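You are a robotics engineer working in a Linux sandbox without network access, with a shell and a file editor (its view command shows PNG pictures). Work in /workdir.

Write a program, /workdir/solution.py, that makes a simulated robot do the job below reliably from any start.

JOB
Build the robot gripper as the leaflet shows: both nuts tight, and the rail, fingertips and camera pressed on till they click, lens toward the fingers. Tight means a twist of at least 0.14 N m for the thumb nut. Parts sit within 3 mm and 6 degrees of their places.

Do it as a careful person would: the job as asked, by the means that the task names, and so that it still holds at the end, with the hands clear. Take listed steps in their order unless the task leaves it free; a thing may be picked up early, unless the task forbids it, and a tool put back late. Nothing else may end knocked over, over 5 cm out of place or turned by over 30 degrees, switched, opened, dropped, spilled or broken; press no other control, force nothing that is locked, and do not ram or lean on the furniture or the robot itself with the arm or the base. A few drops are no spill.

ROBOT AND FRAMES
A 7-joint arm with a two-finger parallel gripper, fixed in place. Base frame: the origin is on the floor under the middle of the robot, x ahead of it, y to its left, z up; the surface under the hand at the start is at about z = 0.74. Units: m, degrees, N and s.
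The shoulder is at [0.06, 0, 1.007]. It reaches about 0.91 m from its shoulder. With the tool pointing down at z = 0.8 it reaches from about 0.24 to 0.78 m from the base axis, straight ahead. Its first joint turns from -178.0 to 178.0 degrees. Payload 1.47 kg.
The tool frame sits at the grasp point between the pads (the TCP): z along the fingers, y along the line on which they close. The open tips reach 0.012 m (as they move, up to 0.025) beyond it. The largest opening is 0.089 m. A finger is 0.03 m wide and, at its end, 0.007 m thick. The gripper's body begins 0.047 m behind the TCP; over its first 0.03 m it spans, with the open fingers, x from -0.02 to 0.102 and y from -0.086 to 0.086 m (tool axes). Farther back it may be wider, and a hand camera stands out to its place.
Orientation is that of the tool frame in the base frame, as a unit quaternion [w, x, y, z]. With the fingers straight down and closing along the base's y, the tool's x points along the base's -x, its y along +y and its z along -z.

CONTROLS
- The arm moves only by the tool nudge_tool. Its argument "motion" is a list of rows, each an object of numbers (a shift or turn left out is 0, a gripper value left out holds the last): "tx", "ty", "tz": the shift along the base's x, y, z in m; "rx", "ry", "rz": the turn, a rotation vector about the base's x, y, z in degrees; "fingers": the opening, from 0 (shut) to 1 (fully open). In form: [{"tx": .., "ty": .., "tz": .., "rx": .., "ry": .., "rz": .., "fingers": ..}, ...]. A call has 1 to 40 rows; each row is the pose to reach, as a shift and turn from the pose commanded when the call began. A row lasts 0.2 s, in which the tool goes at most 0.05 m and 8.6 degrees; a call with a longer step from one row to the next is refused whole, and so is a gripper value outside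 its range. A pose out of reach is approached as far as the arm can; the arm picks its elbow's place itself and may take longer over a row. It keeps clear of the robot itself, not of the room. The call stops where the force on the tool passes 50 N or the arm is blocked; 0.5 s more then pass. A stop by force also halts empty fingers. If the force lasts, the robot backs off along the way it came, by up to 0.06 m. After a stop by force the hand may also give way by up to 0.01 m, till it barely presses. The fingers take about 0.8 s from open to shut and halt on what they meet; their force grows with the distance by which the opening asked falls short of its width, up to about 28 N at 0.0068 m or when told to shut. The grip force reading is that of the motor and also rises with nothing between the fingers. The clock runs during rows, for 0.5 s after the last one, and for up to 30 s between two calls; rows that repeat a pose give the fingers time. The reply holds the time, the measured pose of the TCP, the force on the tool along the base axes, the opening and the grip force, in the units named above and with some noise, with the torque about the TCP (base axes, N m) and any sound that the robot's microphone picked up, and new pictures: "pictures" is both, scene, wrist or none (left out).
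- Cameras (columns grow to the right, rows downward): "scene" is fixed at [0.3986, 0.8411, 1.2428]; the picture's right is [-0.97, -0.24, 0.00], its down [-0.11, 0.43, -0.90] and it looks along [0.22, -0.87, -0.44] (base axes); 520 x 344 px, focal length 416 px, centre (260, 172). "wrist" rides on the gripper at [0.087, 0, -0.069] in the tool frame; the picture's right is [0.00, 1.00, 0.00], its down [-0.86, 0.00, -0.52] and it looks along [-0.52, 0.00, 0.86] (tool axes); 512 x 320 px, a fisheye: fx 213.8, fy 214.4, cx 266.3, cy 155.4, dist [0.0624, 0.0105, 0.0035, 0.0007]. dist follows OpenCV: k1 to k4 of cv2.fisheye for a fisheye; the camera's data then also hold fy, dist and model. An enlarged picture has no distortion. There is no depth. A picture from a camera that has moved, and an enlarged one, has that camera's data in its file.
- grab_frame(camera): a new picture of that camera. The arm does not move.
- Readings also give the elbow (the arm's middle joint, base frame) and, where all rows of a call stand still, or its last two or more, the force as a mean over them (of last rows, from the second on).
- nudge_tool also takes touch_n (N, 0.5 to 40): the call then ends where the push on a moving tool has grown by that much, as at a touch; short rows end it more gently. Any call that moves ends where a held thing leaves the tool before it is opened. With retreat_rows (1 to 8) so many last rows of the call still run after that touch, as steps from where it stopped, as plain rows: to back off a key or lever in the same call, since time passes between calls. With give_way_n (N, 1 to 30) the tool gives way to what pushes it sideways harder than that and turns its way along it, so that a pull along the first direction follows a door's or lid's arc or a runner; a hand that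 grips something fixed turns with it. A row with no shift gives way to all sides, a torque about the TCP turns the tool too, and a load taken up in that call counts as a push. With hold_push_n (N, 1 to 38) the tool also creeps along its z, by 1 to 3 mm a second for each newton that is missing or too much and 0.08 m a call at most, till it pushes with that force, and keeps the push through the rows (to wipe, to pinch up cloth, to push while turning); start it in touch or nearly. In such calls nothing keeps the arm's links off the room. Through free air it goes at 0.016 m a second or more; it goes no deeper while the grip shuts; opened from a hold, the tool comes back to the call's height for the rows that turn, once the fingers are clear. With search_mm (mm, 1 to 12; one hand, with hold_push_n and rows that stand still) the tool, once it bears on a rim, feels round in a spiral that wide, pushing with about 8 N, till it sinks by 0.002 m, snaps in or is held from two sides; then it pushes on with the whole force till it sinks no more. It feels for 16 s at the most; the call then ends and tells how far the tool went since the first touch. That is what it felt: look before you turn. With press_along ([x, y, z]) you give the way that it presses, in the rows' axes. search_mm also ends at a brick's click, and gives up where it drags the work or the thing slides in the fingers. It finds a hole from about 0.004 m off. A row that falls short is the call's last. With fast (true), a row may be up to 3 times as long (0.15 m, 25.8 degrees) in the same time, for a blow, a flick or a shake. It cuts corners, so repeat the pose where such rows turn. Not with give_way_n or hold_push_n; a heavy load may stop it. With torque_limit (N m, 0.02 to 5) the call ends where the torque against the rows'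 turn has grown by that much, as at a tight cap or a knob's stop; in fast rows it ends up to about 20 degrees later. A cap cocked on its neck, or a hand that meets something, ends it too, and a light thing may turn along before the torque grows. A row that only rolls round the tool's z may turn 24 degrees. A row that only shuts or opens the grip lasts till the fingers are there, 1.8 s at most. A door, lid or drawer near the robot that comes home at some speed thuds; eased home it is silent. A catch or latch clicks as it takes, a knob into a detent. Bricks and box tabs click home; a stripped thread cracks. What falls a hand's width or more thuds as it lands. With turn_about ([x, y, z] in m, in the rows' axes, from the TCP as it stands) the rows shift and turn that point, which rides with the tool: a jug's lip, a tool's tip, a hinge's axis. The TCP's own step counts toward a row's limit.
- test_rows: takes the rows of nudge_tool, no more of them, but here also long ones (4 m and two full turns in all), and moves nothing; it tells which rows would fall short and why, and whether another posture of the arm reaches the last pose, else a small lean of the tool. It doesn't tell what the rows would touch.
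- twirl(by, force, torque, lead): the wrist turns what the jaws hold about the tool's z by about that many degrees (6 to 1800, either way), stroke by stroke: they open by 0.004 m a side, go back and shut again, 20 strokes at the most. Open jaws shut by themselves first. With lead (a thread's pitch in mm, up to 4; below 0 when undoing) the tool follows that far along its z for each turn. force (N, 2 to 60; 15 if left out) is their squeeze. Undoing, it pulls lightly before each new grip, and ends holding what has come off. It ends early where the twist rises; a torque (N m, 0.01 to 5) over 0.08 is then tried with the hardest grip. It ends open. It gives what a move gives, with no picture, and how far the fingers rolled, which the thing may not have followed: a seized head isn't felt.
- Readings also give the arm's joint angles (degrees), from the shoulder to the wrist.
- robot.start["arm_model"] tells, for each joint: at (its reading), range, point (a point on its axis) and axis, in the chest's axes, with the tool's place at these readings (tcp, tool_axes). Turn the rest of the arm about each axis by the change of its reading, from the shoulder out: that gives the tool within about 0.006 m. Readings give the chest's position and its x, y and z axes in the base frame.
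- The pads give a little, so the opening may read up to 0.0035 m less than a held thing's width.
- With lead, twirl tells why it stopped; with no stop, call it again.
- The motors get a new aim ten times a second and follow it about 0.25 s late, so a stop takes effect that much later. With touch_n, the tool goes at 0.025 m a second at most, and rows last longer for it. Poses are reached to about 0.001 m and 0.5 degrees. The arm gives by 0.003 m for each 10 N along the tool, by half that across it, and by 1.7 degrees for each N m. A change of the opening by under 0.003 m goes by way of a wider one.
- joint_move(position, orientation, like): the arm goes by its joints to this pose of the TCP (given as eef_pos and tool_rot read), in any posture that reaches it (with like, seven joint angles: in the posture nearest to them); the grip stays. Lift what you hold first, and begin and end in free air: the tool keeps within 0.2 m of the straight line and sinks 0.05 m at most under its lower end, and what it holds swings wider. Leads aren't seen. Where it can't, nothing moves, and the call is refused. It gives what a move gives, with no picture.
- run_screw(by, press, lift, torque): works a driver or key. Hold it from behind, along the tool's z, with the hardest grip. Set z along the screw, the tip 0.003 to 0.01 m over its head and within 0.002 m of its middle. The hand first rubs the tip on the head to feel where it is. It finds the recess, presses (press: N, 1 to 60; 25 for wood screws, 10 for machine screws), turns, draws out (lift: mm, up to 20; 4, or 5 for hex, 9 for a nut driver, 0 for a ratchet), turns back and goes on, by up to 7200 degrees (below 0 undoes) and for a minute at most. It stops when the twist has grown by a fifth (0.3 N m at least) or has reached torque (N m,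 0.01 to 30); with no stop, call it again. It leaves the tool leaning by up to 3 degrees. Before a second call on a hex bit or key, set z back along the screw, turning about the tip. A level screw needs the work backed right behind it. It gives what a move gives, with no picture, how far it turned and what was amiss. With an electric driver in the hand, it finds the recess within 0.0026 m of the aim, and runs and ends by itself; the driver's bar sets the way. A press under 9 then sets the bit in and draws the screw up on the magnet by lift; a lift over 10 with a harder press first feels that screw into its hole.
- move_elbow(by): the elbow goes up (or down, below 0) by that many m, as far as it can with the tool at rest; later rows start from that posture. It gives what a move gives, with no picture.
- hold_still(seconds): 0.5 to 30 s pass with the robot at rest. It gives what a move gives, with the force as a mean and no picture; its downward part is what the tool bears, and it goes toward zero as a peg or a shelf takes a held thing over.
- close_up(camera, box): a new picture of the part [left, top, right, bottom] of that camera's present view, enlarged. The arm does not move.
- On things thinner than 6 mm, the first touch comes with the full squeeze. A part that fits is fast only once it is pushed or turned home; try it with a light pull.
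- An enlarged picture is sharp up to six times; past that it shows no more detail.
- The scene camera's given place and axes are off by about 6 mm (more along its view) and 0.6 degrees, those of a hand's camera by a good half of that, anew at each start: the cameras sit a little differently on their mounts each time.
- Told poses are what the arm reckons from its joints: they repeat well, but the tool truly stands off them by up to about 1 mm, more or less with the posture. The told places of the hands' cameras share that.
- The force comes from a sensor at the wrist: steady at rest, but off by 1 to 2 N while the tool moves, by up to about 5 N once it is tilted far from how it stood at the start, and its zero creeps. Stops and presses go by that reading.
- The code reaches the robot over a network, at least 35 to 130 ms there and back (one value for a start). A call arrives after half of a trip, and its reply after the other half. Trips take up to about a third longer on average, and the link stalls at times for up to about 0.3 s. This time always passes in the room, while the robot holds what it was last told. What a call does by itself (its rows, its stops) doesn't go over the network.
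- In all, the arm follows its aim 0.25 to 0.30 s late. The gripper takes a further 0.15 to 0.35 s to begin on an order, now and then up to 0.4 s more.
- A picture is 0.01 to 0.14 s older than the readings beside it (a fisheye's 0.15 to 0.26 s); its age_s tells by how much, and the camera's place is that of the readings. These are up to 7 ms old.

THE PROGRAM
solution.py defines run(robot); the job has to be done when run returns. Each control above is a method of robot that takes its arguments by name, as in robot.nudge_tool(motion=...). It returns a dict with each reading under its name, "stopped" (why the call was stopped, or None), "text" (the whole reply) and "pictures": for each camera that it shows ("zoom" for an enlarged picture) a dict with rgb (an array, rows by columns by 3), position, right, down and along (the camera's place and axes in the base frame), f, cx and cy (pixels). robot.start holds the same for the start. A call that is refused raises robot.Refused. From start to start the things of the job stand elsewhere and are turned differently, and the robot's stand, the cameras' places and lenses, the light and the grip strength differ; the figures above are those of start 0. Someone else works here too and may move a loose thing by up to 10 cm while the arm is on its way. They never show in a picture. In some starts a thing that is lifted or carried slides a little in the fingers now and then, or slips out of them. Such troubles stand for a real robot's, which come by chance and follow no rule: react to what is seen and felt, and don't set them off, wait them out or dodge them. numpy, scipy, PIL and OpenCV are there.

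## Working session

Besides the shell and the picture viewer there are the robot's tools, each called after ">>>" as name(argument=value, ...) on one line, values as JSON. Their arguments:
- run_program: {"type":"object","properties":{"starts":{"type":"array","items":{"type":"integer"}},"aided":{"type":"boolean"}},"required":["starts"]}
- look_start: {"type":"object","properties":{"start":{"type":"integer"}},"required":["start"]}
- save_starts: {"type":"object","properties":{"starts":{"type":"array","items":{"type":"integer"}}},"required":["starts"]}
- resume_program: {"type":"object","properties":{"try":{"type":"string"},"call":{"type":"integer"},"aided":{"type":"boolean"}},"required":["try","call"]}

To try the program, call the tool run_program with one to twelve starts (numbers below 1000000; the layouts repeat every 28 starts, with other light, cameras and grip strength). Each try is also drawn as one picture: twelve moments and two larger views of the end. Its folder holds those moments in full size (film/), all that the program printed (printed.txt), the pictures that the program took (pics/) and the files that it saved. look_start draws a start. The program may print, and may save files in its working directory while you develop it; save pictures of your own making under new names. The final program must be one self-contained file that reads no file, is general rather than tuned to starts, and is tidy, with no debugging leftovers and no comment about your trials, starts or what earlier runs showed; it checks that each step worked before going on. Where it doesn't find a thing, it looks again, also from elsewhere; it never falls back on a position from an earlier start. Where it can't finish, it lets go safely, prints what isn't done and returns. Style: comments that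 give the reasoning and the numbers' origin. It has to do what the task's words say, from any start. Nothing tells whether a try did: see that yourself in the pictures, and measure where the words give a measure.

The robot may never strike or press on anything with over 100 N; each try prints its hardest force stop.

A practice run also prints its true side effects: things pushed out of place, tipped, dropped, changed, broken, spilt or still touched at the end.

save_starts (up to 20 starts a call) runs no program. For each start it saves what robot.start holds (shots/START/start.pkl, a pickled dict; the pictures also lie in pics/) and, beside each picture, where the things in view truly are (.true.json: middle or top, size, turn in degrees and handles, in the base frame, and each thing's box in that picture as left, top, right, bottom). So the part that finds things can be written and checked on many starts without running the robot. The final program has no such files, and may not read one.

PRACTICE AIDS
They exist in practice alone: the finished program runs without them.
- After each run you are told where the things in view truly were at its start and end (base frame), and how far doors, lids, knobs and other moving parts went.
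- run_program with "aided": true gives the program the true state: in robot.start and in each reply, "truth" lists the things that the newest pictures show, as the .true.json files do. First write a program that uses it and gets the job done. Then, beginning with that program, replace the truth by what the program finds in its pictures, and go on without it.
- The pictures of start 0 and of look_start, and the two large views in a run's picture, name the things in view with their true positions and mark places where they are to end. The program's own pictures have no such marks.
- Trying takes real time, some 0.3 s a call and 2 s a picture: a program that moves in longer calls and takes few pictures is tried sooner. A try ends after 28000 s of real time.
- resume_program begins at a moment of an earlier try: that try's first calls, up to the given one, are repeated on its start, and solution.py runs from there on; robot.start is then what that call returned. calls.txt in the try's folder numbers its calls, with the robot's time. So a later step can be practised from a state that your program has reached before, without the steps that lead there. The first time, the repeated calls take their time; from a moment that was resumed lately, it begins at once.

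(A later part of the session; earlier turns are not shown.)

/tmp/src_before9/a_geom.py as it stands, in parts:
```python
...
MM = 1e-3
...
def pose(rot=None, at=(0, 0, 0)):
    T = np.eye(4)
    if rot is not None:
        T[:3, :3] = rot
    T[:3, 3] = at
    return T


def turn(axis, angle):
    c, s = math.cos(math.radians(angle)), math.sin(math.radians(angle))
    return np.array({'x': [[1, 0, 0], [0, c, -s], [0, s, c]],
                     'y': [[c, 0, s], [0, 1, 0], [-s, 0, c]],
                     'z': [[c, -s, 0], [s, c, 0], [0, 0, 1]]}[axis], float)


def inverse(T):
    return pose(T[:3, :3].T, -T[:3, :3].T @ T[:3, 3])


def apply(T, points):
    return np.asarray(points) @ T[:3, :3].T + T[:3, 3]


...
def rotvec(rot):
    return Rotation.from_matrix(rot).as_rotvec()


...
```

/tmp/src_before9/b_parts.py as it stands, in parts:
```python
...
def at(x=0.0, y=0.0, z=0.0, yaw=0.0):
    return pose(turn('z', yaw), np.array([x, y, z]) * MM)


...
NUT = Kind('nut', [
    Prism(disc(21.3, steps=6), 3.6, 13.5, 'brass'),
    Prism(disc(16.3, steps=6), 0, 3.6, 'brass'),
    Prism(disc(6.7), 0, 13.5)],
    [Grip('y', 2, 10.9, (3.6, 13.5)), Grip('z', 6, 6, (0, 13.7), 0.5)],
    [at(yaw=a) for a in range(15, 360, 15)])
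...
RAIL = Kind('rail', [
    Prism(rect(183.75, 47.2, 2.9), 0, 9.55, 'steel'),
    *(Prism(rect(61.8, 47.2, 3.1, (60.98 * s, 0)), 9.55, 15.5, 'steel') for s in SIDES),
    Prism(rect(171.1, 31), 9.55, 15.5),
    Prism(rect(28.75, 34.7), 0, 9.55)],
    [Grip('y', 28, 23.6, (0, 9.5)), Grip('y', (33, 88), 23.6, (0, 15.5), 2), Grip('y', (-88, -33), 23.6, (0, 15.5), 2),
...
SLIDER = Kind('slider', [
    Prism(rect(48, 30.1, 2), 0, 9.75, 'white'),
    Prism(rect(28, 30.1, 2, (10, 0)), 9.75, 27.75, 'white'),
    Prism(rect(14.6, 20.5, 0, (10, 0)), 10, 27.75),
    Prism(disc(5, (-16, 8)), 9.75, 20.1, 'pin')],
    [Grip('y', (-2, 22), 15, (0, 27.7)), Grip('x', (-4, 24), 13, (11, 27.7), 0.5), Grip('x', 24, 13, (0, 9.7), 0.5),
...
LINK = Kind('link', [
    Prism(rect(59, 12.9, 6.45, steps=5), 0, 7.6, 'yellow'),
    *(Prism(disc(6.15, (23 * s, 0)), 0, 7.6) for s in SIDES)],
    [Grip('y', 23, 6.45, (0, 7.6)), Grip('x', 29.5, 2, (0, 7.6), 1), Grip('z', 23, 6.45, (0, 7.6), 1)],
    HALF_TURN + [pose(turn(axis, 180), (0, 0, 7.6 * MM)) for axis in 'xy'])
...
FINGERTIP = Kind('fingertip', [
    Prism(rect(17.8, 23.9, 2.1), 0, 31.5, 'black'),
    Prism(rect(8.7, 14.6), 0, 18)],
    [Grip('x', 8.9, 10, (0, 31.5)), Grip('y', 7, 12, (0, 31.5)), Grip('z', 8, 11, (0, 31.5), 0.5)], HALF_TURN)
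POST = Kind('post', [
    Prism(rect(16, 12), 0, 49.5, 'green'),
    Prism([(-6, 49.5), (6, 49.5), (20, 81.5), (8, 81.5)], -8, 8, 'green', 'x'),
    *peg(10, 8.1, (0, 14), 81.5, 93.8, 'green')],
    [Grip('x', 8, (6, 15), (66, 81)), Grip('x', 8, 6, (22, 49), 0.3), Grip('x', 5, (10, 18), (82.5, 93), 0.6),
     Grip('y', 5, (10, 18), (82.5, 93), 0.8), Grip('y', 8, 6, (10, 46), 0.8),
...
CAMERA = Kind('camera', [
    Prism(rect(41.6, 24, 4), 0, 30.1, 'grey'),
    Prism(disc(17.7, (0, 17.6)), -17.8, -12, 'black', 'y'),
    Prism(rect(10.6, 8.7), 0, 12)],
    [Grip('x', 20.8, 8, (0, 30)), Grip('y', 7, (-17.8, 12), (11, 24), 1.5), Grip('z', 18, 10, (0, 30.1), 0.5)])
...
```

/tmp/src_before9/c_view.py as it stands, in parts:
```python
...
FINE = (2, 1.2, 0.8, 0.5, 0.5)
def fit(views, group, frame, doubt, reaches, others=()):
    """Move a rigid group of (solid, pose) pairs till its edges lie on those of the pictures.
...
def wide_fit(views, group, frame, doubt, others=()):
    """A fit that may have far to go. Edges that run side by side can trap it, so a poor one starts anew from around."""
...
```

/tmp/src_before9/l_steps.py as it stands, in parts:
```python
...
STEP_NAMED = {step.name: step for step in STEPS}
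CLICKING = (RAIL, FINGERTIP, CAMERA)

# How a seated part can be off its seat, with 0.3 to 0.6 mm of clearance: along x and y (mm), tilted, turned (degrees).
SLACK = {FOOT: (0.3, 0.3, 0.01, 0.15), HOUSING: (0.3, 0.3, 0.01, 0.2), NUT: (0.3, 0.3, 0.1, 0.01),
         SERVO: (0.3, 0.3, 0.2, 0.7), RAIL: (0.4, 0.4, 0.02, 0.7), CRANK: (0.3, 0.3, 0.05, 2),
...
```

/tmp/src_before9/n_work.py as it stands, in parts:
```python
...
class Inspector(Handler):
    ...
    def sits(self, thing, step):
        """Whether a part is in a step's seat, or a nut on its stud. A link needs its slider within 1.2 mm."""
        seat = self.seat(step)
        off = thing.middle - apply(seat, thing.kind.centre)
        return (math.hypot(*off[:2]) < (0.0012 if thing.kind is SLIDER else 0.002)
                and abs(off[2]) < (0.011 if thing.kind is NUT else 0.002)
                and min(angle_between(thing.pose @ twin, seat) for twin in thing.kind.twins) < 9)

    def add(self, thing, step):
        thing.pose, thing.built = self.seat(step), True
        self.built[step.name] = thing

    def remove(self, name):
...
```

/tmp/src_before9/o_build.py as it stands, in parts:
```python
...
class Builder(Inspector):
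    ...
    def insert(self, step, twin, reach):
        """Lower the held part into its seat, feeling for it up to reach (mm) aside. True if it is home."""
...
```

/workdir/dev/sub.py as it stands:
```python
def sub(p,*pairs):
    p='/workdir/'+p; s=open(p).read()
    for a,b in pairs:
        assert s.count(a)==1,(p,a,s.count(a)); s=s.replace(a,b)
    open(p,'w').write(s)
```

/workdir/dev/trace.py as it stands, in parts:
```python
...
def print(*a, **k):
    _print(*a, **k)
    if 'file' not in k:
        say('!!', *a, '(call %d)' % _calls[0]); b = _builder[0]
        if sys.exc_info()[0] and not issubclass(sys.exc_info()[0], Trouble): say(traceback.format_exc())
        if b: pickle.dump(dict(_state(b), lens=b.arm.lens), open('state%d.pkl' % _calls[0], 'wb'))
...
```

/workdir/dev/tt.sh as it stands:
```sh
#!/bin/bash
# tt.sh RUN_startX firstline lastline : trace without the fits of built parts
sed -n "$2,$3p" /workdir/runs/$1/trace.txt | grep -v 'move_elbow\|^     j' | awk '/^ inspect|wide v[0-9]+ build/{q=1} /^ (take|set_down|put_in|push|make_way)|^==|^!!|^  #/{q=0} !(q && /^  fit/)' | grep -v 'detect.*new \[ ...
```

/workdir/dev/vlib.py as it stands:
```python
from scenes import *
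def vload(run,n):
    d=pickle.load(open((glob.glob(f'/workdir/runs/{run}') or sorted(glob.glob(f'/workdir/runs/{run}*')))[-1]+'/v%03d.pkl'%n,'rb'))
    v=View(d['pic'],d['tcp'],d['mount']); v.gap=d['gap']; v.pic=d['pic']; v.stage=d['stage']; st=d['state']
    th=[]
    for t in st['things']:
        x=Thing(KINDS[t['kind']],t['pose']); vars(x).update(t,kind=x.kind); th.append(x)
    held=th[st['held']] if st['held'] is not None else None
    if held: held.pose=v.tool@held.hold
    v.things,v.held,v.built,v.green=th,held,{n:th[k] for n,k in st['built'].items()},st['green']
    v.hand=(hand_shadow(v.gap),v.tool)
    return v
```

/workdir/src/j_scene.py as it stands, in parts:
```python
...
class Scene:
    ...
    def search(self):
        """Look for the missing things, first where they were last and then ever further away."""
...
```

View /workdir/runs/022_start75/film.png

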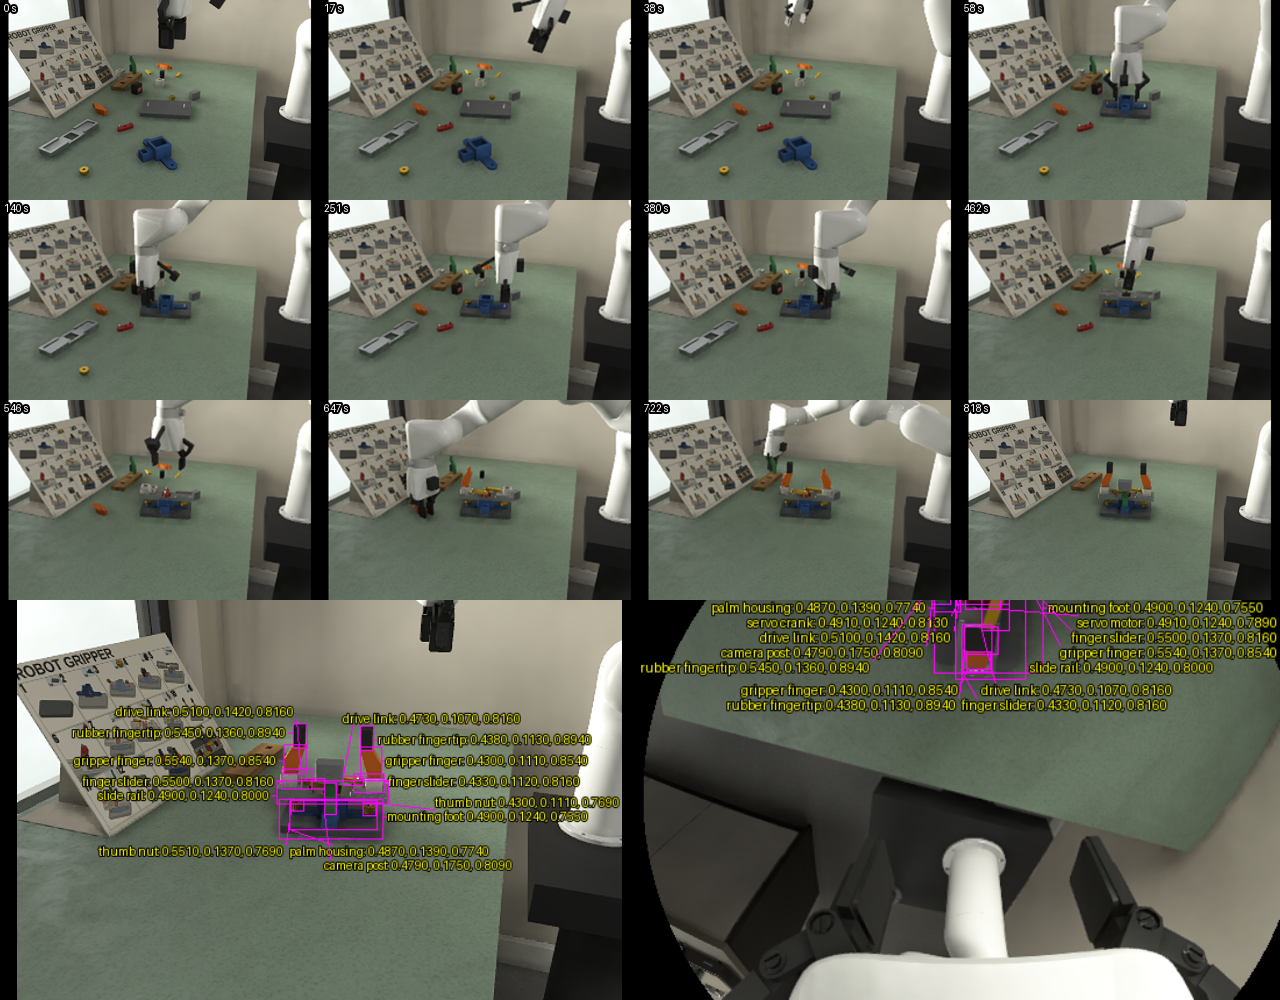

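```bash
cd /workdir/dev && cat > t_cam.py <<'EOF'
import sys,re
from vlib import *
for run in sys.argv[1:]:
    txt=open(f'/workdir/runs/{run}/trace.txt').read()
    m=re.search(r'\n inspect camera\n(.*?)(\n!!|\n==|\n inspect|$)',txt,re.S)
    if not m: continue
    for n in sorted(set(map(int,re.findall(r'wide v(\d+) build',m.group(1))))):
        v=vload(run,n); b=v.built
        if 'camera' not in b: continue
        group=[(t.kind,t.pose) for k,t in b.items() if k not in('camera','post')]
        r=wide_fit([v],group,b['foot'].pose,(2,2,.5,.01,.01,.7),[v.hand,(CAMERA,b['camera'].pose)])
        H=r.motion@b['housing'].pose; P=H@STEP_NAMED['post'].seat; C=P@STEP_NAMED['camera'].seat
        others=[v.hand]+[(k,r.motion@T) for k,T in group]
        best=None
        for a in (0,-1,-2,-3):
            S=P@pose(turn('x',a))@inverse(P)
            q=fit([v],[(POST,S@P),(CAMERA,S@C)],S@P,(.3,.3,.1,1,1,2),(2.5,*FINE),others)
            if best is None or q.evidence>best[0].evidence: best=q,q.motion@S
        q,M=best; D=inverse(P)@M@P; E=inverse(C)@M@C
        print(run,n,'rest %.2f'%r.share,'share %.2f'%q.share,'post d',np.round(D[:3,3]/MM,1),'r',np.round(np.degrees(rotvec(D[:3,:3])),1),'cam centre',np.round((apply(E,CAMERA.centre)-CAMERA.centre)/MM,1))
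EOF
python t_cam.py 022_start{59,65,66,68,69,70,71,75,77,78,83} 020_start{6,16,20,24} 2>&1 | sed -E 's/ +/ /g'
```

```text
022_start59 72 rest 0.83 share 0.95 post d [ 0.2 -0.1 0.1] r [-2.3 0.1 -0.3] cam centre [ 0.4 3.8 -0.5]
022_start59 73 rest 0.81 share 0.99 post d [ 0.4 -0.1 -0.1] r [-2.1 0.1 -0.2] cam centre [ 0.6 3.5 -0.6]
022_start59 74 rest 0.84 share 0.88 post d [ 0.8 -1.1 -0.2] r [-2.4 -0.1 0.5] cam centre [ 0.5 3. -0.7]
022_start59 75 rest 0.84 share 0.96 post d [-0.4 -0.8 0.1] r [-2.6 0.3 -0.3] cam centre [ 0.2 3.6 -0.5]
022_start59 76 rest 0.84 share 1.00 post d [ 0.4 -0. 0. ] r [-1.9 -0.1 -0.3] cam centre [ 0.3 3.2 -0.4]
022_start65 71 rest 0.83 share 0.94 post d [-0.4 -0.4 0.1] r [-2.3 -0. -0.2] cam centre [-0.4 3.5 -0.4]
022_start65 72 rest 0.89 share 0.96 post d [-0.1 -0.1 -0.1] r [-1.9 0. -0.2] cam centre [-0. 3.2 -0.5]
022_start65 73 rest 0.86 share 0.99 post d [ 0.1 -0.4 0. ] r [-2.1 -0.2 -0.4] cam centre [-0.1 3.1 -0.4]
022_start65 74 rest 0.85 share 0.95 post d [-0.1 -0.4 0.1] r [-2.2 -0.4 0.3] cam centre [-0.8 3.3 -0.4]
022_start65 75 rest 0.84 share 0.96 post d [-0.2 -0.2 0. ] r [-1.8 -0. -0.3] cam centre [-0.3 2.9 -0.4]
022_start66 71 rest 0.74 share 0.99 post d [-0.2 -0.7 -0.2] r [-2.3 0.1 0.4] cam centre [-0.2 3.2 -0.8]
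022_start68 80 rest 0.85 share 0.88 post d [-0.5 -0. 0.1] r [-2.3 0.3 0.1] cam centre [-0.1 3.8 -0.4]
022_start68 81 rest 0.74 share 0.98 post d [ 0.5 -0.5 -0.2] r [-2.2 -0.4 -0.3] cam centre [-0.2 3.3 -0.7]
022_start68 82 rest 0.89 share 0.99 post d [-0. -0.6 0. ] r [-2.1 -0.1 -0.3] cam centre [-0.2 3. -0.5]
022_start68 83 rest 0.86 share 0.98 post d [-0.7 -0.6 0. ] r [-2.3 0.2 0. ] cam centre [-0.3 3.4 -0.5]
022_start68 84 rest 0.85 share 0.99 post d [-0.1 -0.3 0. ] r [-2. -0.2 -0.1] cam centre [-0.4 3.1 -0.4]
022_start69 118 rest 0.85 share 0.91 post d [0.2 0.1 0. ] r [-1.8 0.2 -0.6] cam centre [ 0.6 3.2 -0.4]
022_start69 119 rest 0.73 share 0.92 post d [ 0.2 -0.6 0.2] r [-2.4 0.1 -0.3] cam centre [ 0.5 3.5 -0.4]
022_start69 120 rest 0.83 share 0.94 post d [ 0.8 -0.3 -0.1] r [-2. -0.4 -0.3] cam centre [ 0.2 3. -0.5]
022_start69 121 rest 0.86 share 0.96 post d [-0.3 -0.1 0. ] r [-2.1 0.2 0.1] cam centre [ 0.1 3.4 -0.5]
022_start69 122 rest 0.78 share 0.99 post d [ 0.2 -0.5 0.2] r [-2.2 -0.1 -0.1] cam centre [ 0.1 3.2 -0.3]
022_start70 67 rest 0.70 share 0.98 post d [-0.1 -0.1 -0.1] r [-1.9 0.1 0.2] cam centre [ 0.1 3.1 -0.5]
022_start71 90 rest 0.78 share 0.94 post d [ 0.3 -0. -0. ] r [-2.2 -0. 0.1] cam centre [ 0.3 3.6 -0.5]
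022_start75 75 rest 0.84 share 0.95 post d [-0. -0. -0.1] r [-1.9 -0.2 0.2] cam centre [-0.4 3.2 -0.5]
022_start77 83 rest 0.75 share 0.95 post d [-0.2 0.3 0. ] r [-2.2 0.3 0.8] cam centre [ 0.2 4. -0.5]
022_start77 84 rest 0.78 share 0.97 post d [ 0. -0.8 0.1] r [-2.8 0.1 -0. ] cam centre [ 0.1 3.9 -0.5]
022_start77 85 rest 0.78 share 0.92 post d [ 0.5 -0. -0.1] r [-1.9 0.2 -0.6] cam centre [ 0.9 3.2 -0.5]
022_start77 86 rest 0.74 share 0.97 post d [-0.1 0.1 0.2] r [-2. -0.2 0.3] cam centre [-0.5 3.5 -0.2]
022_start77 87 rest 0.78 share 0.96 post d [-0.2 0. 0.1] r [-1.9 0. 0.1] cam centre [-0.2 3.3 -0.3]
022_start78 147 rest 0.69 share 0.98 post d [ 0.2 -0.6 0.1] r [-2.2 0.1 0.2] cam centre [ 0.4 3.2 -0.4]
022_start83 78 rest 0.85 share 0.96 post d [-0.3 0.1 0.1] r [-2.2 -0.1 -0.8] cam centre [-0.3 3.9 -0.4]
022_start83 79 rest 0.81 share 0.96 post d [ 0.4 -0.4 -0.1] r [-2.3 -0.5 -0.8] cam centre [-0.3 3.4 -0.6]
022_start83 80 rest 0.90 share 0.97 post d [ 0.3 -0.3 -0.2] r [-2.1 -0.6 -0.9] cam centre [-0.4 3.3 -0.6]
022_start83 81 rest 0.87 share 0.93 post d [-0.8 -0.5 -0.1] r [-2.4 -0.3 -0.5] cam centre [-1.1 3.5 -0.6]
020_start6 162 rest 0.84 share 0.94 post d [-0. -0.1 0.1] r [-2.2 0. 0.2] cam centre [-0. 3.6 -0.4]
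020_start6 163 rest 0.82 share 1.00 post d [ 0.3 0.1 -0.1] r [-1.9 -0.1 0. ] cam centre [ 0.1 3.4 -0.6]
020_start6 164 rest 0.85 share 0.94 post d [ 0.7 -0.9 -0.1] r [-2.4 -0.3 0. ] cam centre [ 0.1 3.2 -0.7]
020_start6 165 rest 0.84 share 0.85 post d [-0.5 -0.6 -0.1] r [-2.3 0.2 -0.1] cam centre [-0.2 3.2 -0.7]
020_start16 88 rest 0.77 share 0.91 post d [0.2 0.2 0. ] r [-1.9 -0. 0.1] cam centre [ 0.1 3.4 -0.4]
020_start20 156 rest 0.83 share 0.98 post d [ 0.3 -0.6 0.2] r [-2.4 -0.2 -0.2] cam centre [-0. 3.5 -0.4]
020_start20 157 rest 0.75 share 0.91 post d [-0.1 0.3 -0.1] r [-1.8 0.3 -0.7] cam centre [ 0.6 3.4 -0.5]
020_start20 158 rest 0.77 share 0.93 post d [ 0.5 -0.8 -0.1] r [-2.2 0.2 -0.5] cam centre [ 1. 3. -0.6]
020_start20 159 rest 0.79 share 0.98 post d [-0.1 -0.9 0.1] r [-2.6 0.1 -0.5] cam centre [ 0.1 3.5 -0.5]
020_start20 160 rest 0.77 share 0.99 post d [ 0.3 -0.4 0. ] r [-2.1 -0.2 -0.1] cam centre [ 0. 3.1 -0.5]
020_start24 111 rest 0.86 share 0.95 post d [-0.2 0. 0. ] r [-2. 0.2 -0.1] cam centre [ 0.2 3.4 -0.4]
020_start24 112 rest 0.84 share 0.98 post d [-0.4 -0.8 0.1] r [-2.5 0.3 0.1] cam centre [-0. 3.4 -0.5]
020_start24 113 rest 0.88 share 0.99 post d [-0.2 -1. 0. ] r [-2.4 0.3 0.4] cam centre [ 0.2 3.1 -0.5]
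020_start24 114 rest 0.89 share 1.00 post d [-0.4 -0.3 0. ] r [-2.1 0.1 0.3] cam centre [-0.3 3.3 -0.5]
020_start24 115 rest 0.85 share 0.98 post d [-0.2 -0.3 -0. ] r [-1.9 -0.1 0.2] cam centre [-0.4 3. -0.4]
```

```bash
cd /workdir && cat dev/sub.py && python - <<'EOF'
import sys; sys.path.insert(0,'dev')
from sub import sub
sub('src/l_steps.py',("""CLICKING = (RAIL, FINGERTIP, CAMERA)
""","""CLICKING = (RAIL, FINGERTIP, CAMERA)
# Under the camera's weight the post leans outward till its socket holds it: by 0.65 mm of play in 18 mm of depth.
POST_SAG = at(z=9) @ pose(turn('x', -2.1)) @ at(z=-9)
"""))
sub('src/n_work.py',('''        """Whether a part is in a step's seat, or a nut on its stud. A link needs its slider within 1.2 mm."""
        seat = self.seat(step)
        off = thing.middle - apply(seat, thing.kind.centre)
        return (math.hypot(*off[:2]) < (0.0012 if thing.kind is SLIDER else 0.002)
''','''        """Whether a part is in a step's seat, or a nut on its stud.

        A link needs its slider within 1.2 mm. Most parts can't be at their seat's height and within 5 mm of it
        unless they are in it, and the top ones rock by nearly as much with what they sit on.
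        """
        seat = self.seat(step)
        off = thing.middle - apply(seat, thing.kind.centre)
        return (math.hypot(*off[:2]) < {SLIDER: 1.2, LINK: 2, NUT: 2}.get(thing.kind, 5) * MM
'''),('''    def add(self, thing, step):
''','''    def add(self, thing, step):
        if step.kind is CAMERA:
            self.built['post'].pose = self.seat(STEP_NAMED['post']) @ POST_SAG
'''))
EOF
grep -h 'fit v.* fingertip' runs/022_*/trace.txt | awk '{print $5}' | sort -n | awk '{a[int($1*10)]++} END{for(k in a) print k/10, a[k]}' | sort -n;  grep -n '^==\|^!!' runs/022_start73/trace.txt | sed -n 1,60p
```

```text
def sub(p,*pairs):
    p='/workdir/'+p; s=open(p).read()
    for a,b in pairs:
        assert s.count(a)==1,(p,a,s.count(a)); s=s.replace(a,b)
    open(p,'w').write(s)
0 55
0.3 4
0.7 6
0.8 13
0.9 89
1 98
12:== housing  try 0 (call 20) cpu 7
31:== first nut  try 0 (call 31) cpu 14
64:== second nut  try 0 (call 49) cpu 18
103:== servo  try 0 (call 70) cpu 20
113:!! At the servo: the servo left the fingers. (call 77)
158:== servo  try 1 (call 127) cpu 69
176:== servo  try 2 (call 138) cpu 71
196:== rail  try 0 (call 150) cpu 73
220:!! At the rail: the rail does not sit in the fingers as it should. (call 166)
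239:== rail  try 1 (call 177) cpu 76
266:== crank  try 0 (call 188) cpu 77
286:== first slider  try 0 (call 200) cpu 78
306:== second slider  try 0 (call 212) cpu 79
327:== first link  try 0 (call 225) cpu 80
347:== second link  try 0 (call 236) cpu 81
367:== first finger  try 0 (call 247) cpu 82
386:== first finger  try 1 (call 259) cpu 84
410:== second finger  try 0 (call 273) cpu 87
426:== second finger  try 1 (call 285) cpu 88
436:!! At the second finger: the finger left the fingers. (call 292)
479:== second finger  try 2 (call 310) cpu 97
497:== second finger  try 3 (call 324) cpu 98
520:== first fingertip  try 0 (call 338) cpu 100
542:== second fingertip  try 0 (call 352) cpu 103
565:== second fingertip  try 1 (call 365) cpu 106
577:!! At the second fingertip: the fingers stopped short of the fingertip. (call 371)
599:== second fingertip  try 2 (call 374) cpu 108
611:!! At the second fingertip: the fingers stopped short of the fingertip. (call 380)
633:== second fingertip  try 3 (call 383) cpu 109
645:!! At the second fingertip: the fingers stopped short of the fingertip. (call 389)
668:== second fingertip  try 4 (call 392) cpu 110
680:!! At the second fingertip: the fingers stopped short of the fingertip. (call 398)
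703:== second fingertip  try 5 (call 401) cpu 111
715:!! At the second fingertip: the fingers stopped short of the fingertip. (call 407)
737:== second fingertip  try 6 (call 410) cpu 113
749:!! At the second fingertip: the fingers stopped short of the fingertip. (call 416)
772:== second fingertip  try 7 (call 419) cpu 114
784:!! At the second fingertip: the fingers stopped short of the fingertip. (call 425)
807:== second fingertip  try 8 (call 428) cpu 115
819:!! At the second fingertip: the fingers stopped short of the fingertip. (call 434)
842:== second fingertip  try 9 (call 437) cpu 117
854:!! At the second fingertip: the fingers stopped short of the fingertip. (call 443)
877:== second fingertip  try 10 (call 446) cpu 118
889:!! At the second fingertip: the fingers stopped short of the fingertip. (call 452)
911:== second fingertip  try 11 (call 455) cpu 119
923:!! At the second fingertip: the fingers stopped short of the fingertip. (call 461)
946:== second fingertip  try 12 (call 464) cpu 121
958:!! At the second fingertip: the fingers stopped short of the fingertip. (call 470)
981:== second fingertip  try 13 (call 473) cpu 122
993:!! At the second fingertip: the fingers stopped short of the fingertip. (call 479)
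1016:== second fingertip  try 14 (call 482) cpu 123
1028:!! At the second fingertip: the fingers stopped short of the fingertip. (call 488)
1051:== second fingertip  try 15 (call 491) cpu 125
1063:!! At the second fingertip: the fingers stopped short of the fingertip. (call 497)
1068:!! Not done: second fingertip, post, camera, the last look. (call 499)
```

```bash
cd /workdir && W=240 dev/tt.sh 022_start73 542 612; sed -n 565,577p runs/022_start73/trace.txt | grep '^     j'; cat runs/022_start73/calls.txt | sed -n 364,372p | cut -c1-400
```

```text
== second fingertip try 0 (call 352) cpu 103
 make_way second fingertip fingertip
 take post cost23.3 w16 lean50 tcp[0 -17.21 49.94]
 #354 t1150 10r d[109.7 -219.6 -123.3] f0.28 -> went[109.9 -219.8 -123.3] z829.3 F[-1 0.8 0.2] gap25.1
 wide v99 post: share 0.99 n118 d[0.5 -1 -0] r[-0.1 -0.8 0.9]
 #356 t1154 14r d[42.6 -0.8 -35.7] touch_n=4 -> went[42.7 -0.6 -35.9] z793.4 F[-1 0.6 0.4] gap25.1
 #357 t1155 1r d[0 0 0] f0.00 -> went[0 0.1 0.1] z793.5 F[-0.8 0.6 0.5] gap15.8
 #358 t1157 6r d[0.2 0.1 15.1] touch_n=15 -> went[0 0.2 14.8] z808.3 F[-0.9 0.6 0.2] gap15.8
 set_down 
 #360 t1162 16r d[-232.2 85.2 -23.1] -> went[-232.8 85.3 -22.8] z785.3 F[-1.2 1 0] gap15.8
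 fit v100 post: share 0.98 n104 d[-0.3 0 -0.1] r[0.1 -0.9 -0]
 wide v100 post: share 0.98 n109 d[-0.1 0 -0.4] r[0.1 -0.8 -0]
 #362 t1164 6r d[0.1 0 -11.2] touch_n=3 -> went[0.5 -0.5 -11.2] z774.1 F[-0.9 1 0] gap15.8
 #363 t1166 19r d[0 0.1 -11.1] touch_n=2 -> went[-0.1 0.1 -3.8] z770.3 F[-1 0.8 0.5] gap15.8 STOP row 9: touch
 #364 t1167 1r d[0 0 0] f0.28 -> went[0 0 0] z770.3 F[-1.1 1 0] gap25.1
 #365 t1168 3r d[16.6 -4.6 30.5] -> went[16.7 -4.5 30.6] z800.9 F[-1.1 0.9 0] gap25.1
== second fingertip try 1 (call 365) cpu 106
 take fingertip cost13.9 w18 lean45 tcp[0 17.97 33.72]
 #367 t1174 13r d[313.1 -125.4 12.1] f0.40 -> went[313.4 -125.3 12.8] z813.3 F[-0.9 0.6 0.5] gap35.3
 wide v101 fingertip: share 1.00 n66 d[-0.3 -0.6 -0] r[0 0 0.4]
 #369 t1176 14r d[37.5 10.5 -39.1] touch_n=4 -> went[20.9 6.3 -23.4] z789.9 F[-1.1 0.7 0.4] gap35.3 {'out of reach, approached as far as the arm can': 'row 9 (row 9: joint 1 at its end (1 is at the shoulder); short by 0.004 m and 0.0 degree
 #370 t1177 1r d[0 0 0] f0.40 -> went[0.1 -0.1 0.3] z790.2 F[-1 0.8 0.4] gap35.3
 #371 t1178 3r d[-23.9 -6.4 24.9] -> went[-24.1 -6.5 25] z815.2 F[-0.8 0.4 0.3] gap35.3
!! At the second fingertip: the fingers stopped short of the fingertip. (call 371)
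 inspect all
 #373 t1183 13r d[-274.6 319.2 166.8] f1.00 -> went[-275.5 318.3 167.1] z982.4 F[-0.9 0.8 -0.3] gap88.8
 wide v102 build: share 0.75 n1148 d[0.3 -0.4 0.4] r[0 0 -0.1]
== second fingertip try 2 (call 374) cpu 108
 take fingertip cost13.9 w18 lean45 tcp[0 -17.97 33.72]
 #376 t1189 13r d[277.2 -318.6 -168.9] f0.40 -> went[276.7 -318.3 -168.4] z813.1 F[-0.8 0.9 0.3] gap35.3
 wide v103 fingertip: share 1.00 n79 d[-0.4 -0.6 -0] r[0 0 0.4]
 #378 t1191 14r d[37.8 10.8 -39] touch_n=4 -> went[21.5 7.9 -22.4] z790.7 F[-1.2 0.6 0.1] gap35.3 {'out of reach, approached as far as the arm can': 'row 9 (row 9: joint 1 at its end (1 is at the shoulder); short by 0.004 m and 0.0 degrees)
 #379 t1192 1r d[0 0 0] f0.40 -> went[-0.1 0.1 0.2] z790.9 F[-1.1 0.7 0.3] gap35.3
 #380 t1193 3r d[-23.9 -6.6 24.9] -> went[-23.9 -6.4 24.7] z815.6 F[-1.1 0.7 0.1] gap35.3
!! At the second fingertip: the fingers stopped short of the fingertip. (call 380)
 inspect all
     j [-175.6, -77.0, 119.3, 59.1, 109.7, 58.5, -82.7] [-0.07, -0.01, -0.07]
     j [-175.2, -97.7, 86.8, 51.4, 139.9, 68.3, -70.9] [-0.07, -0.04, -0.08]
     j [-175.2, -97.6, 86.9, 51.5, 139.9, 68.3, -71.0] [-0.09, -0.02, -0.09]
     j [-169.6, -95.2, 87.4, 63.7, 138.8, 74.5, -74.5] [-0.03, -0.01, -0.04]
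364 1167.3 s nudge_tool
365 1168.5 s nudge_tool
366 1170.3 s move_elbow
367 1173.5 s nudge_tool
368 1173.6 s close_up
369 1176.0 s nudge_tool
370 1176.8 s nudge_tool
371 1178.0 s nudge_tool
372 1179.4 s move_elbow
```

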